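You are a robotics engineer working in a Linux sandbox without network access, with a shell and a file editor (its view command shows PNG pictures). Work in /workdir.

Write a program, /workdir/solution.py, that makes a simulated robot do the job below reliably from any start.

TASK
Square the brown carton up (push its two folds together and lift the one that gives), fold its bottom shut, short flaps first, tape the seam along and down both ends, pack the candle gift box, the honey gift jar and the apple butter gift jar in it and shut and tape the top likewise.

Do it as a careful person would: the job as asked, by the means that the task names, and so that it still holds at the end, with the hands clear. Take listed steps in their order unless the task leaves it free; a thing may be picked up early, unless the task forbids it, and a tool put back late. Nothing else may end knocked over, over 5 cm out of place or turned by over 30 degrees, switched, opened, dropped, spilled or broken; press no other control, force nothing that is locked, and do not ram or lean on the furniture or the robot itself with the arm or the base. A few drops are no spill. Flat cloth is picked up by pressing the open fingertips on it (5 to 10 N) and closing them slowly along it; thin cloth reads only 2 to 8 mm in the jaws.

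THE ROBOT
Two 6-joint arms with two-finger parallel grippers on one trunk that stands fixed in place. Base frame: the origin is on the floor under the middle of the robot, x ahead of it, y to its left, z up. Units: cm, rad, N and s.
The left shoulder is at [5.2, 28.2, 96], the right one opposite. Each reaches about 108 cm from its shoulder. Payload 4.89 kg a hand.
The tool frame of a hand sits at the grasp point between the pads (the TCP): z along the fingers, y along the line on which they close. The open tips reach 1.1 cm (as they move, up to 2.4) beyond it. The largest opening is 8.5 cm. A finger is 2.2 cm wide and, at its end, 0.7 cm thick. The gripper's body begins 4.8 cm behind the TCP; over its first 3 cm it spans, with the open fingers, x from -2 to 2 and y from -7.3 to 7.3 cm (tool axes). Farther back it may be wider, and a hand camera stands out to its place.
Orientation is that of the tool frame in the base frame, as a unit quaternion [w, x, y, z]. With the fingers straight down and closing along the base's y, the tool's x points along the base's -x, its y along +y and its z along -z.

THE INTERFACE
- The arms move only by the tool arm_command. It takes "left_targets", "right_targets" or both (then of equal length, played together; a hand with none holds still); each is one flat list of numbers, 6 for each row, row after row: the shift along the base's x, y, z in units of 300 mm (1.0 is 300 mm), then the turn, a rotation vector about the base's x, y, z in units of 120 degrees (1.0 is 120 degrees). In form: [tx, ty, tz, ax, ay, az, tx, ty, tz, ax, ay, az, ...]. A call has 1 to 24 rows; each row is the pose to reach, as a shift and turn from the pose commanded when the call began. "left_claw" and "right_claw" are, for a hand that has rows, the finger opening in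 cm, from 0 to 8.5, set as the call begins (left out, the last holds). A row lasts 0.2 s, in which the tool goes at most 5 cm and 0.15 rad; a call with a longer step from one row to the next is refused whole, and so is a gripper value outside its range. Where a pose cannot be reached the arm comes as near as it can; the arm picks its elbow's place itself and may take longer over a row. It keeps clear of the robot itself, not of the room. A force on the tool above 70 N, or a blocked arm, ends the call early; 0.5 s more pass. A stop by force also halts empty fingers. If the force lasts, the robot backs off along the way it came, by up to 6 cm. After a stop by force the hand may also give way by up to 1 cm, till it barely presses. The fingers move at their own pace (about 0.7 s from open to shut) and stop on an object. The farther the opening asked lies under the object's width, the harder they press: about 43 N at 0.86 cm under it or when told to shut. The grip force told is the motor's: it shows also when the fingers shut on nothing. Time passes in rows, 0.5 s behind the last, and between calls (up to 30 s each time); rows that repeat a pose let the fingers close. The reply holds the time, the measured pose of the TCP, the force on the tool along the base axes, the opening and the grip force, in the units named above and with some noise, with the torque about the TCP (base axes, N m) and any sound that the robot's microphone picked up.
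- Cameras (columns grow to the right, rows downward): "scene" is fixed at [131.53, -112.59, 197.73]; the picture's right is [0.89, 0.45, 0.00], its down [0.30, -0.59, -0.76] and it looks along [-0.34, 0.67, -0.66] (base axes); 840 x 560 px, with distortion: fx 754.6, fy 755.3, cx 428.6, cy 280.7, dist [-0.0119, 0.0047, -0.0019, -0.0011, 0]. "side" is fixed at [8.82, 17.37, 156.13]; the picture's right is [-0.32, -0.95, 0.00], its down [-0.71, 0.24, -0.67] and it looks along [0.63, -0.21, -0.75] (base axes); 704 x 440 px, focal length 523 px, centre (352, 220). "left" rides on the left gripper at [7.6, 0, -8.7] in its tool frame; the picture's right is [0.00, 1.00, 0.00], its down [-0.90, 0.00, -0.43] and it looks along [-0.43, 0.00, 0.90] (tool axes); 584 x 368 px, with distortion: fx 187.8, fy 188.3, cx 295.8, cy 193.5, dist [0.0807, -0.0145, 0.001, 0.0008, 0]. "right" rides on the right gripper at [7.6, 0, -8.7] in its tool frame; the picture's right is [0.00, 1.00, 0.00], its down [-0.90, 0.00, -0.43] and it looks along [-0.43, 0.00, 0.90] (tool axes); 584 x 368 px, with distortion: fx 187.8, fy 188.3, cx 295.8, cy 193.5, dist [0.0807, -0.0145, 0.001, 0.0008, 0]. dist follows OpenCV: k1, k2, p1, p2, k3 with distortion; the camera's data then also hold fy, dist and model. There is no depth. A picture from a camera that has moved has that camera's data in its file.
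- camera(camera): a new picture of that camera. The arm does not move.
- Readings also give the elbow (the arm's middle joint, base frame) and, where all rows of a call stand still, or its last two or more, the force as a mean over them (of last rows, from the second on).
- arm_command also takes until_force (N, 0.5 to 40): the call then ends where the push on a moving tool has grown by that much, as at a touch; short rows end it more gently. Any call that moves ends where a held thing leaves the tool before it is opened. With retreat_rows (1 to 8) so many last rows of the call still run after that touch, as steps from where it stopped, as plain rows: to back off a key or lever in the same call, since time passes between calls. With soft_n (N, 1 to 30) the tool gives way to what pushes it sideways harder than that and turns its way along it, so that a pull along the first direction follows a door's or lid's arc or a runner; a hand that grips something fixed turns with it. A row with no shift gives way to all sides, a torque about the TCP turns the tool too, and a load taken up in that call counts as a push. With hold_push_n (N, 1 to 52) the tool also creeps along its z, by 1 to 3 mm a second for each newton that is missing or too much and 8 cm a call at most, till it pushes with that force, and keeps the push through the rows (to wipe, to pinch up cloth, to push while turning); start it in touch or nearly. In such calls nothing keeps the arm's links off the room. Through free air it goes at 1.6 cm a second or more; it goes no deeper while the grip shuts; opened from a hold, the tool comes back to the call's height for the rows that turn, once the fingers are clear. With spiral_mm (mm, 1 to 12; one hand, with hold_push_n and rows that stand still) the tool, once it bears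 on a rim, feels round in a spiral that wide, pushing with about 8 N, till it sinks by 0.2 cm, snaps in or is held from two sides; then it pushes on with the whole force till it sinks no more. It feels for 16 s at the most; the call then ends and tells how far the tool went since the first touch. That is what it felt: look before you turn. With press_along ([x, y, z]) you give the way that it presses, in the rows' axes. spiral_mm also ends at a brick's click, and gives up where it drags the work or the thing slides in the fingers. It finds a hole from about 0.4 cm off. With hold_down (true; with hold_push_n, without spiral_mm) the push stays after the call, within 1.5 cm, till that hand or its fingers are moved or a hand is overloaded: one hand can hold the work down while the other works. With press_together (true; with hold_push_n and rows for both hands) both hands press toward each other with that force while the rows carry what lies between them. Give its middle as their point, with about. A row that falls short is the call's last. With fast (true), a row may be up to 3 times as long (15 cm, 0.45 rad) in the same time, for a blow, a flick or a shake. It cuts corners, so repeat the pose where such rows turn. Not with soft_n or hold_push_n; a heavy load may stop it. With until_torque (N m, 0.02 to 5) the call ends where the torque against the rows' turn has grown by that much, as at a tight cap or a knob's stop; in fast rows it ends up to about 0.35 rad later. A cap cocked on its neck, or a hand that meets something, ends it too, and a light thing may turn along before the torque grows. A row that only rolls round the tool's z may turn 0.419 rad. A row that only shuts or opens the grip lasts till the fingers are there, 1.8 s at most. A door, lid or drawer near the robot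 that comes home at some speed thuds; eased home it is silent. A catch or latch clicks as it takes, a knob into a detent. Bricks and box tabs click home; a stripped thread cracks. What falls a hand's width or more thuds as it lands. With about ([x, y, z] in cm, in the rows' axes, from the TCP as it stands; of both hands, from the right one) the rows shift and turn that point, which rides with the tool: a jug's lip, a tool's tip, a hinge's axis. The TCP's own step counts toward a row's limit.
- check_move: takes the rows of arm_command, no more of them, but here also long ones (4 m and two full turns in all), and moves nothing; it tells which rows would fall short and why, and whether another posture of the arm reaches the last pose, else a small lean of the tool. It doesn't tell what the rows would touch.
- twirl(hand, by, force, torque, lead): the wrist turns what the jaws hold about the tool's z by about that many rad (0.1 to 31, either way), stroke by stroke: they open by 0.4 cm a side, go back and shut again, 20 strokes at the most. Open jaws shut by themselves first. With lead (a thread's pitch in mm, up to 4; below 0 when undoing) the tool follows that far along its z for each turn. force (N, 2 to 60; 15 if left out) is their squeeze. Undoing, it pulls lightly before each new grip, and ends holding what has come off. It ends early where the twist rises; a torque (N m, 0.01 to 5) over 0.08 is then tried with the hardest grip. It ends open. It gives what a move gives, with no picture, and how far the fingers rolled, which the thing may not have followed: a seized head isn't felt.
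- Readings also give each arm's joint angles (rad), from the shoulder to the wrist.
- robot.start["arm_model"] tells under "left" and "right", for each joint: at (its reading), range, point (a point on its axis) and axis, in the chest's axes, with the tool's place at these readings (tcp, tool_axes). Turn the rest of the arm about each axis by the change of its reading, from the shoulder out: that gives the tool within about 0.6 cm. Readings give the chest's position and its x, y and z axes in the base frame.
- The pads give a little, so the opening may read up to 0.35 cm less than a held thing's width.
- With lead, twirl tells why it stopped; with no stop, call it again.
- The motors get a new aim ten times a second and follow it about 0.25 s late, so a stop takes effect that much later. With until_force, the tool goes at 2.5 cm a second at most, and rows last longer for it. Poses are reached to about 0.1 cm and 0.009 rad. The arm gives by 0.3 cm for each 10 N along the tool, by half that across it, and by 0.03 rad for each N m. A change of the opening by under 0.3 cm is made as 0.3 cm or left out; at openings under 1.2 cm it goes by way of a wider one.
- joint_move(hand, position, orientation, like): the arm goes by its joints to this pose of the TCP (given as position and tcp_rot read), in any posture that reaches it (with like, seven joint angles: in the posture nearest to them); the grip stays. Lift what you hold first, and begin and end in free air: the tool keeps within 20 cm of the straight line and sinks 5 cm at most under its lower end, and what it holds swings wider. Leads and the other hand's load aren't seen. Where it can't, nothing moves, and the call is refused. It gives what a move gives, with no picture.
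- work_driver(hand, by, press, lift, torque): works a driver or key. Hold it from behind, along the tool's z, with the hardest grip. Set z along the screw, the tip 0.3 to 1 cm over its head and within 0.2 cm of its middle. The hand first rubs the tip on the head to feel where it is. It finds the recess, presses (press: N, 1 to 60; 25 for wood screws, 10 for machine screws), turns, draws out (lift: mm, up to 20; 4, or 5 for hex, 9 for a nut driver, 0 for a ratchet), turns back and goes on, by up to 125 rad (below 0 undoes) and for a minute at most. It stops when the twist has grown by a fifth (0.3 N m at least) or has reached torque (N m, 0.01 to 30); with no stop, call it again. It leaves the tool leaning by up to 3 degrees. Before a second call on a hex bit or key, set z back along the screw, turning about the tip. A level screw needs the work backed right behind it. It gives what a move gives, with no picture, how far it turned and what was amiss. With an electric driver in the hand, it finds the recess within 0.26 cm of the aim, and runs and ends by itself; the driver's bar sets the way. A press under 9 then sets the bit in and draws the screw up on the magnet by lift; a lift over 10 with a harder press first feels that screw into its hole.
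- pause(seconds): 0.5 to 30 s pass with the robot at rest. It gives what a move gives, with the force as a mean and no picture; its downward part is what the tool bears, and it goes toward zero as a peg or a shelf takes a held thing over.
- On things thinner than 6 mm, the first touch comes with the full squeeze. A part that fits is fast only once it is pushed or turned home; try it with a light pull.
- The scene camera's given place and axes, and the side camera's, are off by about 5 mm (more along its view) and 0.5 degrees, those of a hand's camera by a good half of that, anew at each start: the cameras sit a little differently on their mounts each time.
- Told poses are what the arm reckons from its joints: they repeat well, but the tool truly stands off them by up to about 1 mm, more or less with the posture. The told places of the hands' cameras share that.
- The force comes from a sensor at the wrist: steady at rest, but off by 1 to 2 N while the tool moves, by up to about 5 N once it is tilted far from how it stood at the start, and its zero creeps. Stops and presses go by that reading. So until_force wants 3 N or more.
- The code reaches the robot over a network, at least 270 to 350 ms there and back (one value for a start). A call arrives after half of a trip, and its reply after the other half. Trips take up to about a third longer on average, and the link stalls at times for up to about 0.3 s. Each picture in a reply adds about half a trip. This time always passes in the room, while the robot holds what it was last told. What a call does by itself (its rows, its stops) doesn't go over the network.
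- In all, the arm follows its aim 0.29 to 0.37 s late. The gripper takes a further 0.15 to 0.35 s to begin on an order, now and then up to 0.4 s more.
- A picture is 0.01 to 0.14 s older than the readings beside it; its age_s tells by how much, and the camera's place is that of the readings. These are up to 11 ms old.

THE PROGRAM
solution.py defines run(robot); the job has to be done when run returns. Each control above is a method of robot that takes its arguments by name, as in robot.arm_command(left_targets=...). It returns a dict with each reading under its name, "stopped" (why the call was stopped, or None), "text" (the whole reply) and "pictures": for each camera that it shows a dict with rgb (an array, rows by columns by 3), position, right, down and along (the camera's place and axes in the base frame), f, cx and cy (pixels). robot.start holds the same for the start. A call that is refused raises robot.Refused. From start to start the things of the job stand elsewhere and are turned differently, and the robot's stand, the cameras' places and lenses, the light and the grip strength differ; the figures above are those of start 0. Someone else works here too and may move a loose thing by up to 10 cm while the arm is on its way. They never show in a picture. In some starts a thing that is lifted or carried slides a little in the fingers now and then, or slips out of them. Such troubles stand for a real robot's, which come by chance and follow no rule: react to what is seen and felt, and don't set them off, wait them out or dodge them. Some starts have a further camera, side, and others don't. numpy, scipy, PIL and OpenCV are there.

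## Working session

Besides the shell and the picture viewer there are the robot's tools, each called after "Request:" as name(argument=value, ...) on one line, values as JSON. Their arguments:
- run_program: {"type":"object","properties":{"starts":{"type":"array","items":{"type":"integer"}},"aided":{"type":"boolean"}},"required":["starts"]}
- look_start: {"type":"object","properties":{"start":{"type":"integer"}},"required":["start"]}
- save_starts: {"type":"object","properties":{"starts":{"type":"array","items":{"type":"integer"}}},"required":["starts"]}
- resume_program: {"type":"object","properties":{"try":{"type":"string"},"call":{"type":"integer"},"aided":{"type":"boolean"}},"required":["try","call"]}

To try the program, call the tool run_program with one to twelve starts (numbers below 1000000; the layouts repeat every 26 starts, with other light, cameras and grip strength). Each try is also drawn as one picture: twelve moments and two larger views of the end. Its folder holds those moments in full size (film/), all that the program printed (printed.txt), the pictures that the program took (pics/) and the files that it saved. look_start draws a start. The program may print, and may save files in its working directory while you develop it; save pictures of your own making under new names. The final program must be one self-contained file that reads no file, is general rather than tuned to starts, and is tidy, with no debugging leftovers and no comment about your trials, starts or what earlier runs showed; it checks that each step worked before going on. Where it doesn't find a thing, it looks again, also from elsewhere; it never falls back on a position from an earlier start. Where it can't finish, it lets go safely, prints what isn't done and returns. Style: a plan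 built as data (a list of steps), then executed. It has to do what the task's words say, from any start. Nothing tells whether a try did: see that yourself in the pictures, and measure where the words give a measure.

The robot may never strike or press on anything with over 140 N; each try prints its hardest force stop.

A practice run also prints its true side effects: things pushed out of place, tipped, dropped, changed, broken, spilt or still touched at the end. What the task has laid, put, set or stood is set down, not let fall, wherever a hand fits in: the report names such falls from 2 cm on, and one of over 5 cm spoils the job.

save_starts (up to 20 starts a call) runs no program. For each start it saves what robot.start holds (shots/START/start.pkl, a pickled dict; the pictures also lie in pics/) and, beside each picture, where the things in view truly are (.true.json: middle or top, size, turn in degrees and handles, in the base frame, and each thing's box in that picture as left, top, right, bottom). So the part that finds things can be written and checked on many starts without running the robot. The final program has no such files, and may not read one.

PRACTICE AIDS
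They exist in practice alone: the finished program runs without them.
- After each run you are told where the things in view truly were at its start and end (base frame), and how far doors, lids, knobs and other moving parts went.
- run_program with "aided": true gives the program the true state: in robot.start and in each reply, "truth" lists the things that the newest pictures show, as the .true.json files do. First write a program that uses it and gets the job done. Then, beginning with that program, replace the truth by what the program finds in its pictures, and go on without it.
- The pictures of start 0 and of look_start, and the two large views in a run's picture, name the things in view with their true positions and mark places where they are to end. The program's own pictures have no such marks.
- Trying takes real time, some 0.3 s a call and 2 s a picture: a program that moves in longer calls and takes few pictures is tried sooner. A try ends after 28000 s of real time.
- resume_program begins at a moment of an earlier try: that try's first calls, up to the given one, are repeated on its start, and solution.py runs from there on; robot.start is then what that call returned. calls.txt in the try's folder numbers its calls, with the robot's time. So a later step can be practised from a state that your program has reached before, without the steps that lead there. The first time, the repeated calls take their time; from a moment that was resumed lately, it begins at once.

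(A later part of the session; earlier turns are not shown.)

```bash
cd /workdir; cat src/2_arms.py
```

```text
# ---------------------------------------------------------------- a model of the arms

SHOULDER = vec(6, -42, 96)
UPPER_ARM, FOREARM, WRIST_ASIDE, WRIST_AHEAD, TOOL = 42.5, 39.2, 13.4, 10.0, 24.2
FINGER_REACH = 109.0
JOINT_RANGE = np.array([[-2.96, 2.96], [-1.65, 1.95], [-1.0, 2.77], [-1.15, 4.76], [0.15, 2.96], [-3.05, 3.05]])
MIRROR = {'right': np.eye(3), 'left': np.diag([1.0, -1.0, 1.0])}
EYE = vec(7.6, 0, -8.7)
ARM_BALLS = 18
HAND_BALLS = np.array([(0, 0, -25.7, 4.5), (0, 0, -20, 4.3), (0, 0, -15, 4.0), (0, 0, -11, 4.0), (7.8, 0, -9.5, 2.6),
                       (-4, 0, -10, 2.6), (0, 4.5, -5.5, 2.6), (0, -4.5, -5.5, 2.6), (0, 3, 0, 2.0), (0, -3, 0, 2.0)])


def tip_reach(opening):
    """How far the fingertips stand beyond the TCP."""
    return float(np.interp(opening, [0, 3, 5, 7, 8.5], [2.4, 2.3, 2.05, 1.6, 1.1]))


def touching(point, normal, R, opening):
    """The pose in which the fingertips just touch a surface at this point."""
    facing = R.T @ normal
    clear = 1.1 * abs(facing[0]) + (opening / 2 + 0.7) * abs(facing[1])
    return Pose(point - R[:, 2] * tip_reach(opening) + normal * clear, R)


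def joints(hand, pose):
    """The joint angles for a pose (the left arm as the right one's mirror image) and the room left, in cm."""
    mirror = MIRROR[hand]
    x, z = mirror @ pose.R[:, 0], mirror @ pose.R[:, 2]
    wrist = mirror @ pose.p - TOOL * z - SHOULDER
    pan = math.atan2(wrist[1], wrist[0]) - math.asin(min(1.0, WRIST_ASIDE / math.hypot(wrist[0], wrist[1])))
    ahead, beside = vec(math.cos(pan), math.sin(pan), 0), vec(-math.sin(pan), math.cos(pan), 0)
    pitch = math.atan2(-(z @ ahead), -z[2])
    link = ahead * math.cos(pitch) - UP * math.sin(pitch)
    out, high = (wrist - WRIST_AHEAD * link) @ ahead, wrist[2] - WRIST_AHEAD * link[2]
    span = math.hypot(out, high)
    elbow = math.acos(max(-1.0, min(1.0, (span ** 2 - UPPER_ARM ** 2 - FOREARM ** 2) / (2 * UPPER_ARM * FOREARM))))
    lift = math.atan2(out, high) - math.atan2(FOREARM * math.sin(elbow), UPPER_ARM + FOREARM * math.cos(elbow))
    q = vec(pan, lift, elbow, (lift + elbow - pitch + 1.33) % math.tau - 1.33,
            math.acos(max(-1.0, min(1.0, z @ beside))), math.atan2(cross(x, link) @ z, -link @ x))
    to_limit = min((q - JOINT_RANGE[:, 0]).min(), (JOINT_RANGE[:, 1] - q).min())
    return q, min(UPPER_ARM + FOREARM - span, 25 * to_limit)


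def room(hand, *poses):
    return min(joints(hand, pose)[1] for pose in poses)


def body(hand, q, load=()):
    """The tool's pose at these joint angles, and balls (x, y, z, radius) that cover the arm, hand and load."""
    ahead, beside = vec(math.cos(q[0]), math.sin(q[0]), 0), vec(-math.sin(q[0]), math.cos(q[0]), 0)
    pitch = q[1] + q[2] - q[3]
    link = ahead * math.cos(pitch) - UP * math.sin(pitch)
    elbow = SHOULDER + UPPER_ARM * (ahead * math.sin(q[1]) + UP * math.cos(q[1]))
    wrist = elbow + FOREARM * (ahead * math.sin(q[1] + q[2]) + UP * math.cos(q[1] + q[2]))
    z = beside * math.cos(q[4]) - math.sin(q[4]) * (ahead * math.sin(pitch) + UP * math.cos(pitch))
    x = -link * math.cos(q[5]) - cross(z, link) * math.sin(q[5])
    mirror = MIRROR[hand]
    pose = Pose(mirror @ (wrist + WRIST_AHEAD * link + WRIST_ASIDE * beside + TOOL * z), frame(mirror @ z, mirror @ x))
    arm = [(*(SHOULDER + (elbow - SHOULDER) * k + 13.8 * beside), 6.2) for k in (0, 0.25, 0.5, 0.75, 1.0)]
    arm += [(*point, 6.2) for point in (SHOULDER, elbow, elbow + 6 * beside)]
    arm += [(*(elbow + (wrist - elbow) * k + 0.7 * beside), 4.5) for k in (0.2, 0.36, 0.52, 0.68, 0.84)]
    arm += [(*(wrist + k * beside), 4.5) for k in (-1.5, 4, 9)]
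    arm += [(*(wrist + WRIST_ASIDE * beside + k * link), 4.5) for k in (-1.5, 4)]
    arm, tool = np.array(arm), np.array([*HAND_BALLS, *load])
    arm[:, :3] = arm[:, :3] @ mirror
    tool[:, :3] = pose.p + tool[:, :3] @ pose.R.T
    return pose, np.vstack([arm, tool])


def arm_gap(one, other):
    """The room between two arms' balls, beyond what the robot keeps free by itself."""
    distance = np.linalg.norm(one[:, None, :3] - other[None, :, :3], axis=2)
    return float((distance - one[:, None, 3] - other[None, :, 3]).min()) - 3.0


def within_reach(hand, pose):
    """The pose, drawn in toward the shoulder as far as is needed to reach it."""
    inward = unit((MIRROR[hand] @ SHOULDER - pose.p) * vec(1, 1, 0))
    for distance in range(0, 40, 2):
        if joints(hand, moved(pose, inward * distance))[0][2] > 0.35:
            break
    return moved(pose, inward * distance)


def outward(hand, point):
    """The level direction in which this arm points when it reaches for the point."""
    offset = MIRROR[hand] @ point - SHOULDER
    return MIRROR[hand] @ heading(bearing(offset) - math.degrees(math.asin(min(1.0, WRIST_ASIDE / norm(offset[:2])))))


def swept(hand, pose, shift):
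    """The pose, shifted over the table and turned along with the arm, so that the wrist need not roll."""
    turn = bearing(outward(hand, pose.p + shift)) - bearing(outward(hand, pose.p))
    return Pose(pose.p + shift, spin(UP, turn) @ pose.R)


def leaning(direction, tilt):
    """Fingers down but tilted toward a direction, with the camera on the opposite side."""
    return frame(direction * sin(tilt) - UP * cos(tilt), -direction * cos(tilt) - UP * sin(tilt))


def camera_over(R):
    """The same fingers with the camera on the other side."""
    return R @ np.diag([-1.0, -1.0, 1.0])


def aside(hand, turn=0.0):
    """Where a hand waits that has nothing to do: before its shoulder, or turned outward from there."""
    place = SHOULDER + 49 * heading(-turn) + UP * 12
    return Pose(MIRROR[hand] @ place, leaning(MIRROR[hand] @ heading(-turn), 0))


def overlook(hand, point, distance, short=0.0):
    """A pose from which the hand's camera, aimed this far short of a point, sees it from above, past the fingers."""
    point = point - short * outward(hand, point)
    direction = outward(hand, point)
    for tilt in range(0, 51, 5):
        R = leaning(direction, tilt)
        pose = Pose(point - (R[:, 2] - 0.1 * R[:, 0]) * distance - R @ EYE, R)
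        if room(hand, pose) > 2:
            break
    return within_reach(hand, pose)


# ---------------------------------------------------------------- moving the arms

def between(start, goal, count):
    turn = twist(start.R, goal.R)
    return [Pose(start.p + (goal.p - start.p) * k / count, Rotation.from_rotvec(turn * k / count).as_matrix() @ start.R)
            for k in range(1, count + 1)]


def rows_needed(start, goal, step, turn):
    return max(1, math.ceil(max(norm(goal.p - start.p) / step, norm(twist(start.R, goal.R)) / turn) - 1e-6))


class Arms:
    """Both arms, with the poses that they were last told to take."""

    def __init__(self, robot, bench):
        self.robot, self.bench, self.reply = robot, bench, robot.start
        self.aim = {hand: self.pose(hand) for hand in HANDS}
        self.held, self.load = dict.fromkeys(HANDS), dict.fromkeys(HANDS, ())
        self.heard, self.lost = '', {}

    def pose(self, hand):
        w, x, y, z = self.reply[hand + '_tcp_rot']
        return Pose(vec(*self.reply[hand + '_position']), Rotation.from_quat([x, y, z, w]).as_matrix())

    def force(self, hand):
        return vec(*self.reply[hand + '_contact_force'])

    def opening(self, hand):
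        return self.reply[hand + '_grip_width']

    def holds(self, hand):
        return self.opening(hand) > 1.2 and self.reply[hand + '_grip_force'] > 3

    def take_reply(self, reply):
        self.reply = reply
        self.heard += ' '.join(re.findall(r'heard:.*', reply['text']))
        for hand in HANDS:
            if self.held[hand] and not self.holds(hand):
                kind = self.held[hand]
                self.lose(hand, kind)
                raise Slipped(f'the {kind.name} has slipped from the {hand} hand')

    def lose(self, hand, kind):
        """Keeps which hand lost a thing and where, until it is taken again."""
        self.held[hand], self.load[hand] = None, ()
        self.lost[kind.name] = hand, Spot(*self.pose(hand).p[:2]).p

    def wait(self, seconds):
        self.take_reply(self.robot.pause(seconds=seconds))

    def play(self, paths, claws=None, until=None):
        """Plays rows of poses, as many for each hand. Tells whether a touch of `until` newtons ended them."""
        count, done = len(next(iter(paths.values()))), 0
        extras = {hand + '_claw': float(opening) for hand, opening in (claws or {}).items()}
        while done < count:
            call = dict(extras, until_force=until) if until else dict(extras)
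            for hand, path in paths.items():
                start = self.aim[hand]
                call[hand + '_targets'] = [float(x) for pose in path[done:done + 24]
                                           for x in (*(pose.p - start.p) / 30, *twist(start.R, pose.R) * 3 / math.tau)]
            try:
                reply = self.robot.arm_command(**call)
            except self.robot.Refused as refusal:
                raise Trouble(f'a move was refused: {refusal}')
            self.reply, extras = reply, {}
            stopped, short = reply['stopped'], 'out of reach' in reply['text']
            self.aim.update({hand: path[done:done + 24][-1] for hand, path in paths.items()})
            self.aim.update({hand: self.pose(hand) for hand in (HANDS if stopped else paths if short else ())})
            self.take_reply(reply)
            if stopped and until and 'force on the tool changed' in stopped:
                return True
            if stopped and 'left the tool' not in stopped:
                raise Trouble(f'an arm was stopped: {stopped}')
            if stopped:
                done += max(int(re.search(r'row (\d+)', stopped)[1]) - 1, 0)
            else:
                done += 24
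                if short and any(norm(self.aim[hand].p - path[:done][-1].p) > 0.7 for hand, path in paths.items()):
                    raise Trouble('a pose was out of reach')
        return False

    def move(self, *stations, step=3.0, turn=0.12, claws=None, until=None):
        """Goes straight through stations, each with a pose for one hand or both; gently with a thing in hand."""
        last = {hand: self.aim[hand] for hand in stations[0]}
        paths = {hand: [] for hand in last}
        if any(self.held[hand] for hand in last):
            step, turn = min(step, 1.5), min(turn, 0.06)
        for station in stations:
            count = max(rows_needed(last[hand], station[hand], step, turn) for hand in last)
            for hand in last:
                paths[hand] += between(last[hand], station[hand], count)
            last = station
        return self.play(paths, claws, until)

    def shift(self, hand, by, **options):
        return self.move({hand: moved(self.aim[hand], by)}, **options)

    def feel(self, hand, by, force=4.0):
        """Goes slowly until the hand touches something, and tells where that was."""
        if not self.shift(hand, by, step=0.3, until=force):
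            raise Trouble(f'the {hand} hand did not meet what it felt for')
        return self.aim[hand].p

    def approach(self, *stations):
        """Goes where nothing should be in the way, and stops if something is."""
        if self.move(*stations, step=0.5, turn=0.04, until=7.0):
            raise Trouble('a hand met something on its way')

    def grip(self, hand, kind, opening, width, load, slack=0.7):
        """Shuts the fingers on a thing of this width; the load is given as balls in the tool's frame."""
        self.play({hand: [self.aim[hand]] * 4}, {hand: opening})
        if not self.holds(hand) or abs(self.opening(hand) - width) > slack:
            self.lose(hand, kind)
            self.release(hand, 8.5)
            raise Trouble(f'the {hand} hand did not get hold of the {kind.name}')
        self.held[hand], self.load[hand] = kind, load
        self.lost.pop(kind.name, None)
        self.bench.note(kind.name, None)

    def release(self, hand, opening):
        self.held[hand], self.load[hand] = None, ()
        self.play({hand: [self.aim[hand]] * 3}, {hand: opening})

    def headroom(self, hand, pose):
        return self.bench.headroom(body(hand, joints(hand, pose)[0], self.load[hand])[1])

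    def raised(self, hand, pose):
        """The pose, as much higher as is needed to keep the arm off what is on the table."""
        choices = [pose, *(within_reach(hand, moved(pose, UP * height)) for height in range(3, 31, 3))]
        return next((choice for choice in choices if self.headroom(hand, choice) > 0), choices[-1])

    def lift(self, hand, height):
        """Lifts a hand and what it holds by this much, or as far as is needed to clear what stands next to it."""
        self.move({hand: self.raised(hand, moved(self.aim[hand], UP * height))}, step=1.5)

    def back_off(self, hand):
        """Lifts a hand clear of whatever it was at."""
        pose = self.aim[hand]
        if self.held[hand] and self.headroom(hand, pose) > 1.5:
            return
        if pose.p[2] < TABLE + 32:
            self.move({hand: within_reach(hand, moved(pose, UP * min(TABLE + 32 - pose.p[2], 12)))}, step=1.5)

    def swing(self, hand, goal, opening, turn=0.12):
        """Goes by the joints, which turns the wrist whichever way its limits allow."""
        start, end = joints(hand, self.aim[hand])[0], joints(hand, goal)[0]
        self.move(*({hand: body(hand, q)[0]} for q in np.linspace(start, end, 12)[1:-1]), {hand: goal},
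                  turn=turn, claws={hand: opening})

    def route(self, goals, level, order):
        """Joint angles, row by row, that lead to the goals by way of the given height."""
        now = {hand: joints(hand, self.aim[hand])[0] for hand in HANDS}
        legs = {}
        for hand, goal in goals.items():
            high = [within_reach(hand, moved(pose, UP * (level - pose.p[2]))) if pose.p[2] < level else pose
                    for pose in (self.aim[hand], goal)]
            legs[hand] = [joints(hand, pose)[0] for pose in (*high, goal)]
        steps = [(0, HANDS)] + [(1, hands) for hands in order] + [(2, HANDS)]
        rows = []
        for leg, hands in steps:
            target = {hand: legs[hand][leg] if hand in hands and hand in goals else now[hand] for hand in HANDS}
            change = {hand: target[hand] - now[hand] for hand in HANDS}
            count = math.ceil(max(np.abs(change[hand] * (3, 2.5, 1.5, 1, 1, 0.8)).max() for hand in HANDS) / 0.1)
            rows += [{hand: now[hand] + change[hand] * k / count for hand in HANDS} for k in range(1, count + 1)]
            now = target
        return rows

    def clearance(self, row, hands):
        """The room between the arms, and between those of these hands and what is on the table."""
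        balls = {hand: body(hand, row[hand], self.load[hand])[1] for hand in HANDS}
        return vec(arm_gap(*balls.values()), min(self.bench.headroom(balls[hand]) for hand in hands))

    def free_route(self, goals):
        """The lowest route that leaves enough room, or failing that the roomiest; None if even that is too tight."""
        first, last = (self.clearance({hand: joints(hand, poses.get(hand, self.aim[hand]))[0] for hand in HANDS}, goals)
                       for poses in ({}, goals))
        if last[0] < -1.5:
            return None
        wanted = np.minimum(np.minimum(first, last) - 0.3, 3.0)
        orders = [[HANDS], [['left'], ['right']], [['right'], ['left']]] if len(goals) == 2 else [[HANDS]]
        best = -math.inf, None
        for level, order in itertools.product((0, 14, 22, 30, 38, 46), orders):
            rows = self.route(goals, TABLE + level, order)
            clear = np.min([last, *(self.clearance(row, goals) for row in rows[::2])], axis=0)
            if (clear >= wanted).all():
                return rows
            best = max(best, ((clear - np.minimum(wanted, 0)).min(), rows), key=lambda choice: choice[0])
        return best[1] if best[0] > -1 else None

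    def travel(self, goals, claws=None):
        """Takes one hand or both to poses in free air, round the other arm and over what is on the table."""
        if min(room(hand, goal) for hand, goal in goals.items()) < 0:
            raise Trouble('a pose is out of reach')
        for goals in (goals, *({hand: goals.get(hand, aside(hand, turn)) for hand in HANDS} for turn in (0, 40))):
            rows = self.free_route(goals)
            if rows is not None:
                break
        else:
            raise Trouble('there is no free way for the arms')
        self.move(*({hand: body(hand, row[hand])[0] for hand in goals} for row in rows[:-1]), goals, goals,
                  step=4.5, turn=0.14, claws=claws)
        self.aim.update({hand: self.pose(hand) for hand in goals})
```

```bash
cd /workdir; cat src/6_poses.py
```

```text
# ---------------------------------------------------------------- where the hands go at the carton
# A spot is the middle of the carton's footprint. The left hand works on its -u end and its +v side.

def at_ends(spot):
    return ('left', -spot.u), ('right', spot.u)


def at_sides(spot):
    return ('left', spot.v), ('right', -spot.v)


def watch_poses(match):
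    """Both hands looking at the carton from its ends, or as nearly so as the arms allow."""
    if match.kind is FLAT:
        return {hand: overlook(hand, match.spot.p + MIRROR[hand] @ vec(0, -17, 0), 30) for hand in HANDS}
    top = extent(match)[:, 2].max() - TABLE
    spot = Spot(*match.spot.p[:2], np.clip(wrap(match.spot.yaw + 65, 180), -40, 35) - 65)
    above = spot.at(z=max(top, 15) + 7)
    return {hand: within_reach(hand, Pose(above + out * 19, leaning(-out, 28))) for hand, out in at_ends(spot)}


def slide_poses(spot, way, reach):
    """Shut fingertips on the flat carton, on either side of its middle."""
    line = spot.step(yaw=way)
    return {hand: touching(line.at(z=1.3) + out * reach, UP, leaning(-out, 12), 0) for hand, out in at_ends(line)}


def heel_pose(spot, lean, gap=0.0):
    """The left fingers at the foot of the fold that stays on the table."""
    R = leaning(spot.u, lean)
    return Pose(spot.at(-HALF_LENGTH - gap, 0, 0.05 + 2.5 * sin(lean)) - R @ vec(-1.1, 0, tip_reach(5)), R)


def fold_pose(spot, angle, press=0.0, depth=1.6):
    """The right fingers against the fold that rises, with the end walls at this angle to the table."""
    lean = float(np.interp(angle, [60, 85, 105, 115], [0, 25, 45, 55]))
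    R, normal = leaning(-spot.u, -lean), spot.u * cos(lean) + UP * sin(lean)
    fold = spot.at(HALF_LENGTH + 2 * HALF_WIDTH * cos(angle), 0, BOARD + 2 * HALF_WIDTH * sin(angle))
    fold += normal * (BOARD * max(sin(angle - lean), sin(lean)) - press)
    return Pose(fold - R @ vec(-1.1, 0, tip_reach(5) - depth), R)


CLAMP_CLAWS = {'left': 6.0, 'right': 0.0}


def clamp_poses(spot, height, share, gap):
    """The hands against the end walls, part way through a quarter turn: the left one drives, the right is the pivot."""
    rolls = {'left': 45 - 90 * share, 'right': 44 - 44 * share}
    return {hand: touching(spot.at(z=height) + out * (END + gap), out,
                           frame(-out * cos(60) - spin(spot.u, rolls[hand]) @ UP * sin(60), out), CLAMP_CLAWS[hand])
            for hand, out in at_ends(spot)}


def flap_pose(hinge, out, angle, radius, lean, opening, gap):
    """Fingertips on the outside of a flap that is folded inward by this angle."""
    along, normal = UP * cos(angle) - out * sin(angle), out * cos(angle) + UP * sin(angle)
    R = leaning(-out, lean)
    if angle < -lean:
        return Pose(hinge + along * FLAP + R @ vec(1.45 + gap, 0, 2.0 - tip_reach(opening)), R)
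    return touching(hinge + along * radius + normal * (BOARD + gap), normal, R, opening)


def short_flap_poses(spot, hinge, angle, gap=0.0):
    radius = 5.5 - max(angle, 0) / 145
    return {hand: flap_pose(spot.at(z=hinge - 0.05) + out * HALF_LENGTH, out, angle, radius, 22, 3, gap)
            for hand, out in at_ends(spot)}


def long_flap_poses(spot, hinge, angle, gap=0.0):
    lean = 25 if hinge == TOP_HINGE else float(np.interp(angle, [0, 40], [12, 25]))
    radius = 5.5 - max(angle, 0) / 100
    return {hand: flap_pose(spot.at(z=hinge + 0.15) + out * HALF_WIDTH, out, angle, radius, lean, 6, gap)
            for hand, out in at_sides(spot)}


def spread_poses(spot, angle, gap=0.0):
    """Fingertips on the insides of the long top flaps, which are folded outward by this angle."""
    poses = {}
    for (hand, out), (_, end) in zip(at_sides(spot), at_ends(spot)):
        along, normal = UP * cos(angle) + out * sin(angle), UP * sin(angle) - out * cos(angle)
        point = spot.at(z=TOP_HINGE + 0.1) + out * HALF_WIDTH + end * 4 + along * 5.8 + normal * gap
        poses[hand] = touching(point, normal, frame(-UP, out), 3)
    return poses


def straddle(spot, hinge, angle):
    """The pose and opening in which the left hand holds both long flaps at this angle, a finger on each."""
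    opening = min(8.5, 2 * (HALF_WIDTH - 5.6 * sin(angle) + BOARD * cos(angle)))
    point = spot.at(-3, 0, hinge + 5.6 * cos(angle) + BOARD * sin(angle))
    return touching(point, UP, leaning(spot.u, 25), opening), opening


def pin_pose(spot, top):
    """The left fingertips on the shut carton, beside the tape and out of the gun's way."""
    return touching(spot.at(-4, 5.8, top), UP, frame(spot.u * 1.19 - spot.v * 1.43 - UP, spot.v), 0)


# The hand in the gun's frame: as it is meant to hold it, and across the roll of a gun that stands on edge.
GUN_GRIP = Pose(vec(3.5, 0, 0.4), frame(vec(1, 0, -1), vec(1, 0, 1)))
ROLL_GRIPS = [Pose(ROLL - 3 * heading(way), frame(heading(way), vec(side, 0, 0)))
              for way in (95, 80, 65) for side in (1, -1)]


def gun_load(grip):
    """The gun as balls in the frame of the hand."""
    return [(*(vec(u, v, 0) - grip.p) @ grip.R, radius)
            for u, v, radius in ((-4.5, 0, 2.4), (*ROLL[:2], 5.8), (18.5, -1, 3.2), (22.5, -2.8, 3.0))]


def gun_grip_pose(kind, spot, grip=GUN_GRIP):
    rest = ON_NOSE if kind is GUN_ON_NOSE else ON_EDGE if kind is GUN_ON_EDGE else ON_PLATE
    return Pose(spot.world(rest.p + rest.R @ grip.p), spot.axes.T @ rest.R @ grip.R)


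def roller_pose(spot, u, z, facing, press, lean, grip=GUN_GRIP):
    """The right hand bearing with the gun's roller on the point (u, z) of a face, allowing for how the grip gives.

    The face looks toward +u at 0 and up at 90. The gun hangs straight down at a lean of 0.
    """
    normal, along = spot.u * cos(facing) + UP * sin(facing), spot.u * sin(lean) - UP * cos(lean)
    across, lever = cross(-spot.v, along), ROLLER[0] - grip.p[0]
    give = press * (0.04 * along * (along @ normal) + 3e-4 * lever ** 2 * across * (across @ normal))
    axes = np.column_stack([along, across, -spot.v])
    origin = spot.at(u, 0, z) + normal * ROLLER_RADIUS - give - axes @ ROLLER
    return Pose(origin + axes @ grip.p, axes @ grip.R)


# How each gift is held: its width, the TCP's place on it, its radius. How it is packed: the TCP's place in the carton,
# the tool's tilt, and the least share of it that shows its colour there.
Handling = namedtuple('Handling', 'width offset height radius place tilt shown')
HANDLING = {CANDLES.name: Handling(4.8, 2.0, 3.2, 6.5, (5.2, 2.0, 1.3), 14, 0.06),
            HONEY.name: Handling(5.35, 0.0, 5.3, 2.7, (-0.6, 3.3, 0.4), 0, 0.45),
            APPLE_BUTTER.name: Handling(5.35, 0.0, 5.3, 2.7, (-0.6, -3.3, 0.4), 0, 0.45)}
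OVER_FLAPS = TOP_HINGE + FLAP + 2


def packed_pose(spot, name):
    how = HANDLING[name]
    upright = frame(-UP, -spot.v * np.sign(how.place[1]))
    return Pose(spot.at(*how.place) + UP * how.height, spin(-spot.v, how.tilt) @ upright)


# ---------------------------------------------------------------- choosing where to work

Station = namedtuple('Station', 'poses load', defaults=((),))


def squaring_stations(flat):
    spot = flat.step(-HALF_WIDTH)
    return [Station({'left': heel_pose(spot, 0, 1.5), 'right': fold_pose(spot, 0, -1.5, 0.3)}),
            Station({'left': heel_pose(spot, 38, 0.5), 'right': fold_pose(spot, 105)}),
            Station({'right': fold_pose(spot, 135)})]


def carrying_stations(flat, work):
    return [Station(clamp_poses(flat.step(-HALF_WIDTH).toward(work, share), SIDE, 0, gap))
            for share, gap in ((0, 3), (0, 0), (0.3, 0), (0.6, 0))]


def making_stations(spot):
    clamps = (SIDE, 0, 3), (HALF_TUBE, 0, 3), (13, 0.25, 0), (16, 0.45, 0), (HALF_TUBE, 1, 3), (6, 1, 3)
    stations, gun = [Station(clamp_poses(spot, *place)) for place in clamps], gun_load(GUN_GRIP)
    for hinge, wide in ((BOTTOM_HINGE, 0), (TOP_HINGE, -55)):
        top = hinge + 0.4
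        stations += [Station(short_flap_poses(spot, hinge, angle, gap)) for angle, gap in ((0, 3), (140, 0))]
        stations += [Station(lifted(long_flap_poses(spot, hinge, angle, gap), height))
                     for angle, gap, height in ((wide, 2, 0), (wide, 2, 5), (90, 0, 0))]
        stations += [Station({'left': straddle(spot, hinge, 90)[0], 'right': roller_pose(spot, *place)}, gun)
                     for place in ((END + 4, top - 6, 0, 0, 0), (3, top, 90, 0, 0))]
        stations += [Station({'left': pin_pose(spot, top), 'right': roller_pose(spot, *place)}, gun)
                     for place in ((-4, top, 90, 0, 20), (-END, top - 1, 180, 0, 56), (-END - 3, top - 6, 180, 0, 50))]
    stations += [Station(spread_poses(spot, angle)) for angle in (0, 80)]
    stations += [Station(lifted(clamp_poses(spot, height, share, 5.5), 8))
                 for height in (SIDE, HALF_TUBE) for share in (0, 1)]
    return stations + [Station({hand: packed_pose(spot, kind.name)}) for kind in GOODS for hand in HANDS]


def carpet(spot, half_u, half_v):
    """Small balls that cover a rectangle on the table."""
    points = spot.world(block(np.linspace(-half_u, half_u, 11), np.linspace(-half_v, half_v, 8), (1,)))
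    return np.column_stack([points, np.full(len(points), 0.5)])


def bodies(station):
    return [body(hand, joints(hand, pose)[0], station.load if hand == 'right' else ())[1]
            for hand, pose in station.poses.items()]


class Planner:
    """Chooses where the carton is squared and made up, and where gifts that are in the way wait meanwhile."""
    MOVABLE = ('table', 'carton', *HANDLING)

    def __init__(self, eyes, bench):
        self.eyes, self.bench = eyes, bench
        self.square = self.work = self.busy = None

    def margins(self, stations, without=MOVABLE):
        """For each station the least room: to the joints' limits, between the arms, and to what is on the table."""
        margins = []
        for station in stations:
            balls = bodies(station)
            gaps = [arm_gap(one[:ARM_BALLS], other) for one, other in itertools.permutations(balls, 2)]
            margins.append(min(self.bench.headroom(np.vstack(balls), without), *gaps,
                               *(room(hand, pose) for hand, pose in station.poses.items())))
        return np.array(margins)

    def support(self, spot, half_u, half_v):
        return self.bench.read(self.bench.inset, spot.world(block((-half_u, half_u), (-half_v, half_v), (0,)))).min()

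    def room_round(self, flat):
        return self.bench.headroom(carpet(flat, HALF_FLAT, HALF_TUBE), self.MOVABLE)

    def squaring_margins(self, flat):
        return np.append(self.margins(squaring_stations(flat) + carrying_stations(flat, self.work)),
                         [self.support(flat, HALF_FLAT + 2, 4), self.support(flat, HALF_FLAT, HALF_TUBE) + 5,
                          self.room_round(flat) + 1])

    def making_margins(self, spot):
        return np.append(self.margins(making_stations(spot)),
                         [self.support(spot, END, SIDE), self.bench.headroom(carpet(spot, END, 16), self.MOVABLE)])

    def slide_route(self, start, goal):
        """The spots through which the flat carton passes, turning on the way or at its end, and the room round it."""
        routes = [[start.toward(goal, share) for share in np.linspace(0, 1, 9)]]
        shifted = Spot(*goal.p[:2], start.yaw)
        legs = (start, shifted), (shifted, goal)
        routes.append([first.toward(last, share) for first, last in legs for share in np.linspace(0, 1, 5)])
        rooms = [min(3.0, *map(self.room_round, route[2:])) for route in routes]
        return routes[int(np.argmax(rooms))], max(rooms)

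    def best_spot(self, worth, start):
        """Starts from the best few of some spots that face the robot, on the way from the start to before its chest."""
        def improved(seed):
            change = climb(lambda state: worth(seed.step(*state)), vec(0, 0, 0), (1, 1, 3), [(-40, 40)] * 3, 4, 1)
            return seed.step(*change)

        seeds = [Spot(*start.toward(Spot(60, -5), share).p[:2], yaw)
                 for share in (0, 0.3, 0.6, 0.9) for yaw in (-45, -65, -85)]
        return max(map(improved, sorted(seeds, key=worth)[-4:]), key=worth)

    def choose(self):
        flat = self.eyes.spot(FLAT)

        def ease(margins):
            return -float((np.maximum(4 - margins, 0) ** 2).sum())

        def squaring_worth(spot):
            return (ease(np.append(self.squaring_margins(spot), self.slide_route(flat, spot)[1] + 1))
                    - 0.1 * norm(spot.p - flat.p) - 0.03 * abs(wrap(spot.yaw - flat.yaw)))

        self.work = self.best_spot(lambda spot: ease(self.making_margins(spot)) - 0.1 * norm(spot.p - flat.p), flat)
        self.square = flat if self.squaring_margins(flat).min() >= 2 else self.best_spot(squaring_worth, flat)
        if min(self.squaring_margins(self.square).min(), self.making_margins(self.work).min()) < 0:
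            raise Trouble('there is no place on the table where the arms can work on the carton')
        stations = squaring_stations(self.square) + carrying_stations(self.square, self.work)
        balls = [ball for station in stations + making_stations(self.work) for ball in bodies(station)]
        balls += [carpet(spot, HALF_FLAT, HALF_TUBE) for spot in self.slide_route(flat, self.square)[0]]
        balls += [carpet(self.square.step(-HALF_WIDTH).toward(self.work, share), END + 4, 16) for share in (0, 0.5, 1)]
        balls = np.vstack(balls)
        self.busy = balls[balls[:, 2] - balls[:, 3] < TABLE + 12]

    def elbow_room(self, places, radius):
        """The room between gifts at these places and all that moves while the carton is made up."""
        beside = np.linalg.norm(places[:, None, :2] - self.busy[None, :, :2], axis=2) - radius
        above = self.busy[:, 2] - TABLE - JAR_HEIGHT
        return (np.hypot(np.maximum(beside, 0), np.maximum(above, 0)) - self.busy[:, 3]).min(axis=1)

    def in_the_way(self, kind):
        return self.elbow_room(self.eyes.spot(kind).p[None], HANDLING[kind.name].radius)[0] < 2.5

    def parkings(self, kind, hand, off_the_way=4.5):
        """The free places that are this far out of the way and within the hand's reach, the nearest first."""
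        radius, heights = HANDLING[kind.name].radius, self.bench.heights(('table', kind.name))
        free = (self.bench.inset > radius + 3) & (depth_inside(heights <= 0) > radius + 7)
        places = Bench.CELLS[::2, ::2][free[::2, ::2]]
        places = places[self.elbow_room(places, radius) > off_the_way]
        for place in sorted(places, key=lambda place: norm(place - self.eyes.spot(kind).p)):
            grasp = Pose(place + UP * 4, leaning(outward(hand, place), 0))
            if self.margins([Station({hand: grasp})], ('table', kind.name))[0] > 3:
                yield place
```

```bash
cd /workdir; cat src/5_eyes.py; cat src/4_bench.py
```

```text
# ---------------------------------------------------------------- finding the things

GOODS = (CANDLES, HONEY, APPLE_BUTTER)
# From how high, and from how far short of each quarter of the table, it is surveyed.
SURVEYS = ((46, 15), (50, 28), (36, 10))


def printed_end(views, spot):
    """The flat carton's spot, heading for the end with the printed wall: that is the fold which can rise."""
    grid = np.dstack([*np.meshgrid(np.arange(2, 14, 0.15), np.arange(-4.5, 4.5, 0.15)), np.full((60, 80), 1.2)])

    def roughness(way):
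        total = 0.0
        for view in views:
            light, card = (view.sample(view.colours[name], way.world(grid)) for name in ('light', 'card'))
            shown = cv2.erode(cv2.blur(card, (9, 9)), disc(4)) > 0.6
            detail = np.abs(light - cv2.blur(light, (9, 9))) / (light + 10)
            total += float(detail[shown].sum()) / max(shown.sum(), 1000)
        return total

    return max((spot, spot.step(yaw=180)), key=roughness)


def lid_end(views, kind, spot):
    """A lying jar's spot, heading for its lid, which is darker than honey and lighter than apple butter."""
    band = [[(u, JAR_RADIUS * sin(a), JAR_RADIUS * (1 + cos(a))) for a in range(-50, 51, 10)]
            for u in np.arange(1.9, 3, 0.2)]

    def light(way):
        lights = np.array([view.sample(view.colours['light'], way.world(band)) for view in views])
        votes = np.array([view.sample(view.evidence(kind.shape()[0].look), way.world(band)) for view in views])
        return np.percentile(lights[votes >= min(votes.max(), 0.5)], 35)

    return (min if kind is HONEY else max)((spot, spot.step(yaw=180)), key=light)


class Eyes:
    """Finds the things in pictures and keeps where they are."""

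    def __init__(self, robot, arms, bench):
        self.robot, self.arms, self.bench = robot, arms, bench
        self.fixed = [camera for camera in robot.start['pictures'] if camera not in HANDS]
        self.known, self.views = {}, []

    def take(self, *cameras):
        return [View(self.robot.camera(camera=camera)['pictures'][camera], self.bench, 1.0 if camera in HANDS else 0.3)
                for camera in cameras]

    def look_over(self, hand, place, height):
        """Pictures of a place from two points above it."""
        poses = overlook(hand, place, height + 8, 12), overlook(hand, place, height)
        return [view for pose in poses for view in self.look_from({hand: pose})]

    def look_from(self, goals):
        """Pictures by the hands from these poses, one after the other if the arms would be in each other's way."""
        goals = {hand: self.arms.raised(hand, pose) for hand, pose in goals.items()}
        if len(goals) > 1 and self.arms.free_route(goals) is None:
            return [view for hand, pose in goals.items() for view in self.look_from({hand: pose})]
        self.arms.travel(goals, {hand: 8.5 for hand in goals if not self.arms.held[hand]})
        return self.take(*goals)

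    def only_for(self, name, views):
        """The views without the other things, whose colours could be taken for those of a small thing."""
        others = [points for other, points in self.bench.things.items() if other != name]
        return views if name == 'carton' else [view.blanked(others) for view in views]

    def keep(self, match):
        self.known[match.kind.name] = match
        self.bench.note(match.kind.name, extent(match))

    def expect(self, kind, spot, extras=None):
        """Notes where a thing should be now that it has been handled."""
        self.keep(Match(kind, spot, kind.extras if extras is None else extras, 0.0, False))

    def spot(self, kind):
        return self.known[kind.name].spot

    def astray(self, kind):
        """Whether a thing has been in a hand since it was last seen on the table."""
        return kind.name not in self.bench.things

    def survey(self, height, short):
        """Pictures of the whole table: of each quarter by a free hand, and by the fixed cameras."""
        cells = Bench.CELLS[self.bench.top & Bench.NEAR]
        along = np.linalg.svd(cells - cells.mean(axis=0), full_matrices=False)[2][0]
        quarters = [part.mean(axis=0) for part in np.array_split(cells[np.argsort(cells @ along * along[1])], 4)]
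        views = []
        for right, left in ((0, 2), (1, 3)):
            views += self.look_from({hand: overlook(hand, quarters[index], height, short)
                                     for hand, index in (('left', left), ('right', right)) if not self.arms.held[hand]})
        return views + self.take(*self.fixed)

    def searches(self, views, kinds):
        """The best fit for each form of a thing, wherever no other thing is known to be."""
        name, free = kinds[0].name, Bench.NEAR.copy()
        for other, points in self.bench.things.items():
            if other != name:
                free &= depth_inside(~self.bench.footprint(points)) > 1.5
        yaw = self.known[name].spot.yaw if name in self.known else 0.0
        return [search(views, kind, free, yaw) for kind in kinds]

    def seek(self, views, *kinds):
        """Looks for a thing anywhere in the views, and tells whether it is found."""
        match = best_of(self.searches(self.only_for(kinds[0].name, views), kinds))
        if match.sound:
            self.keep(match)
        return match.sound

    def hunt(self, *kinds):
        """Finds a thing that is not where it was: over the place where a hand lost it, or else by surveys."""
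        name = kinds[0].name
        lost = self.arms.lost.get(name)
        if lost and self.seek(self.look_over(*lost, 42) + self.take(*self.fixed), *kinds):
            return
        if not any(self.seek(self.survey(*survey), *kinds) for survey in SURVEYS):
            raise Trouble(f'the {name} is not to be found')

    def take_stock(self):
        """Maps the table and finds all that the job needs."""
        views = self.take(*HANDS, *self.fixed)
        self.bench.find_top(views)
        self.bench.find_obstacles()
        for survey in SURVEYS:
            views += self.survey(*survey)
            self.bench.find_top(views)
            missing = [kind.name for kind in (FLAT, GUN, *GOODS) if not self.seek(views, kind)]
            if not missing:
                self.bench.find_obstacles()
                self.expect(FLAT, printed_end(views, self.spot(FLAT)))
                return
        raise Trouble('not found: ' + ', '.join(missing))

    def sees_tape(self, spot, top):
        """Whether the last look from both ends shows a strip, unlike the card beside it, along and down both."""
        def contrast(view, track):
            grid = spot.world([[(u, v, z) for v in (-1, 0, 1, -5.5, -4.5, -3.5, 3.5, 4.5, 5.5)] for u, z in track])
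            layers = view.sample(view.colours['blueness'], grid), np.log(view.sample(view.colours['light'], grid) + 1)
            return sum(np.abs(np.median(layer[:, :3], axis=1) - np.median(layer[:, 3:], axis=1)) for layer in layers)

        seam = np.max([contrast(view, [(u, top) for u in range(-10, 11, 2)]) for view in self.views], axis=0)
        tabs = [contrast(view, [(side * END, top - down) for down in (1.5, 2.5, 3.5)])
                for view, side in zip(self.views, (-1, 1))]
        return min(seam.min(), np.min(tabs)) > 0.15

    def inspect(self, look, *kinds, tolerance=3.0):
        """Sees a thing in the near views that `look` takes of its last known place, and follows it if it has moved."""
        for _ in range(4):
            before = self.known[kinds[0].name]
            views = self.views = self.only_for(kinds[0].name, look(before))
            match = best_of([fit(views, kind, before.spot, before.extras if kind is before.kind else None)
                             for kind in kinds])
            if match.kind is not kinds[0]:
                match = best_of([match, *self.searches(views, kinds)])
            if match.sound:
                self.keep(match)
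                if match.spot.near(before.spot, tolerance, 12) and match.kind is before.kind:
                    return match
            elif not self.seek(views + self.take(*self.fixed), *kinds):
                self.hunt(*kinds)
        raise Trouble(f'the {kinds[0].name} is not to be seen as it should be')

    def inspect_from(self, hand, pose, kind):
        return self.inspect(lambda _: self.look_from({hand: pose}), kind).spot


# ---------------------------------------------------------------- the table and what stands on it

def disc(radius):
    return cv2.getStructuringElement(cv2.MORPH_ELLIPSE, (2 * round(radius) + 1,) * 2)


def depth_inside(mask):
    return cv2.distanceTransform(mask.astype(np.uint8), cv2.DIST_L2, 5)


class Bench:
    """A map of the table in cells of 1 cm, with the height of everything known to stand on it."""
    CORNER = vec(-40, -160)
    CELLS = np.dstack([*np.meshgrid(np.arange(230), np.arange(290)), np.zeros((290, 230))]) + (*CORNER, TABLE)
    NEAR = np.linalg.norm(CELLS[..., :2], axis=2) < 140
    TALL = 28.0

    def __init__(self):
        self.top = self.plain = np.zeros(self.CELLS.shape[:2], bool)
        self.inset = self.bare = np.zeros(self.top.shape, np.float32)
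        self.ground = np.zeros(self.top.shape, np.float32)
        self.things, self.roofs = {}, {}

    def read(self, layer, points):
        cells = np.clip(np.round(points[..., :2] - self.CORNER), 0, vec(*layer.shape[::-1]) - 1).astype(int)
        return layer[cells[..., 1], cells[..., 0]]

    def footprint(self, points):
        mask = np.zeros(self.top.shape, np.uint8)
        cv2.fillConvexPoly(mask, cv2.convexHull(np.round(points[:, :2] - self.CORNER).astype(np.int32)), 1)
        return mask.astype(bool)

    def find_top(self, views):
        """Takes the outline of the table from the large stretches of its colour."""
        def votes(colour):
            return sum(view.trust * view.sample(view.colours[colour], self.CELLS) for view in views)

        self.bare = votes('table')
        seen = (self.bare > np.maximum(0.25, 0.6 * (votes('card') + votes('red')))).astype(np.uint8)
        _, labels, stats, _ = cv2.connectedComponentsWithStats(cv2.morphologyEx(seen, cv2.MORPH_OPEN, disc(3)))
        large = 1 + np.flatnonzero(stats[1:, cv2.CC_STAT_AREA] > 700)
        if not len(large):
            raise Trouble('the table is not in sight')
        self.top = self.footprint(self.CELLS[np.isin(labels, large)])
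        self.inset = depth_inside(self.top) - depth_inside(~self.top)
        self.plain = self.inset > 1

    def slope_over(self, points):
        """The heights of an unknown thing that covers these points: it rises steeply from its edge before the robot."""
        corners = cv2.approxPolyDP(cv2.convexHull(points[:, :2].astype(np.float32)), 1.5, True)[:, 0]
        inward = (np.roll(corners, -1, axis=0) - corners) @ np.array([[0, 1], [-1, 0]])
        front = np.argmax(np.linalg.norm(inward, axis=1) * ((inward * corners).sum(axis=1) > 0))
        depth = (self.CELLS[..., :2] - corners[front]) @ unit(inward[front])
        return np.where(self.footprint(points), np.maximum(2 + 2 * depth, 2), -40)

    def find_obstacles(self):
        """Whatever hides the table and is none of the job's things counts as tall, and so does all behind the table."""
        hidden = (self.inset > 1) & (self.bare < 0.25)
        for points in self.things.values():
            hidden &= depth_inside(~self.footprint(points)) > 4
        count, labels = cv2.connectedComponents(cv2.morphologyEx(hidden.astype(np.uint8), cv2.MORPH_OPEN, disc(2)))
        behind = np.any([self.read(self.top, self.CELLS * share) for share in np.linspace(0.3, 1, 36)], axis=0)
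        behind = cv2.morphologyEx((behind & (self.inset <= 1)).astype(np.uint8), cv2.MORPH_OPEN, disc(3)) > 0
        slopes = [self.slope_over(self.CELLS[labels == label]) for label in range(1, count)]
        slopes.append(np.where(behind, 2 + 2 * depth_inside(behind), -40))
        self.ground = np.minimum(np.max(slopes, axis=0), self.TALL)
        self.plain = (self.inset > 1) & (depth_inside(labels == 0) > 1)
        self.roofs = {}

    def note(self, name, points):
        """Keeps where a thing is, by points that span it; with no points, forgets it."""
        self.things.pop(name, None)
        if points is not None:
            self.things[name] = points
        self.roofs = {}

    def heights(self, without=()):
        table = (self.inset > -3) & ('table' not in without)
        heights = np.where(table, np.maximum(self.ground, 0), self.ground).astype(np.float32)
        for name, points in self.things.items():
            if name not in without:
                heights[self.footprint(points)] = points[:, 2].max() - TABLE
        return heights

    def headroom(self, balls, without=()):
        """The least room between these balls and anything under or beside them."""
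        if without not in self.roofs:
            heights = self.heights(without)
            self.roofs[without] = np.array([cv2.dilate(heights, disc(radius)) for radius in range(0, 13, 2)])
        radii = np.arange(0, 13, 2)[:, None]
        roofs = np.array([self.read(roof, balls) for roof in self.roofs[without]])
        above = balls[:, 2] - TABLE - roofs
        distance = np.hypot(np.maximum(radii - 1, 0), np.maximum(above, 0)) + np.minimum(above, 0) * (radii == 0)
        return float((distance.min(axis=0) - balls[:, 3]).min())
```

```bash
cd /workdir; ls runs | tail -14; for s in 226 230; do echo == $s; cat runs/115_start$s/printed.txt | cut -c1-200 | tail -12; done; sed -n 140,160p runs/115_start226/calls.txt | cut -c1-260
```

```text
113_start7
114_start14
115_start222
115_start223
115_start224
115_start225
115_start226
115_start227
115_start228
115_start229
115_start230
115_start231
115_start232
115_start233
== 226
clear the way: the candle gift box has slipped from the left hand
tape the bottom: the tape gun has slid too far in the fingers
letting go: there is no free way for the arms
tape the bottom: there is no free way for the arms
letting go: there is no free way for the arms
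tape the bottom: there is no free way for the arms
letting go: there is no free way for the arms
tape the bottom: there is no free way for the arms
letting go: there is no free way for the arms
tape the bottom: there is no free way for the arms
letting go: there is no free way for the arms
Not done: tape the bottom; lay the carton on its side; stand it on its bottom; spread the long top flaps; pack the candle gift box; pack the honey gift jar; pack the apple butter gift jar; fold the sh
== 230
clear the way: the candle gift box is no longer under the hand
tape the bottom: the tape gun has slid too far in the fingers
letting go: there is no free way for the arms
tape the bottom: there is no free way for the arms
letting go: there is no free way for the arms
tape the bottom: there is no free way for the arms
letting go: there is no free way for the arms
tape the bottom: there is no free way for the arms
letting go: there is no free way for the arms
tape the bottom: there is no free way for the arms
letting go: there is no free way for the arms
Not done: tape the bottom; lay the carton on its side; stand it on its bottom; spread the long top flaps; pack the candle gift box; pack the honey gift jar; pack the apple butter gift jar; fold the sh
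140 363.8 s arm_command
141 366.8 s arm_command
142 367.1 s camera
143 369.0 s arm_command
144 370.4 s arm_command
145 370.7 s camera
146 376.7 s arm_command
147 382.4 s arm_command
148 388.3 s arm_command
149 390.6 s arm_command
150 390.9 s camera
151 392.5 s arm_command
152 394.4 s arm_command
153 394.8 s camera
154 396.9 s arm_command
155 398.8 s arm_command
156 399.2 s camera
157 401.3 s arm_command
158 403.2 s arm_command
159 403.4 s camera
160 405.5 s arm_command
```

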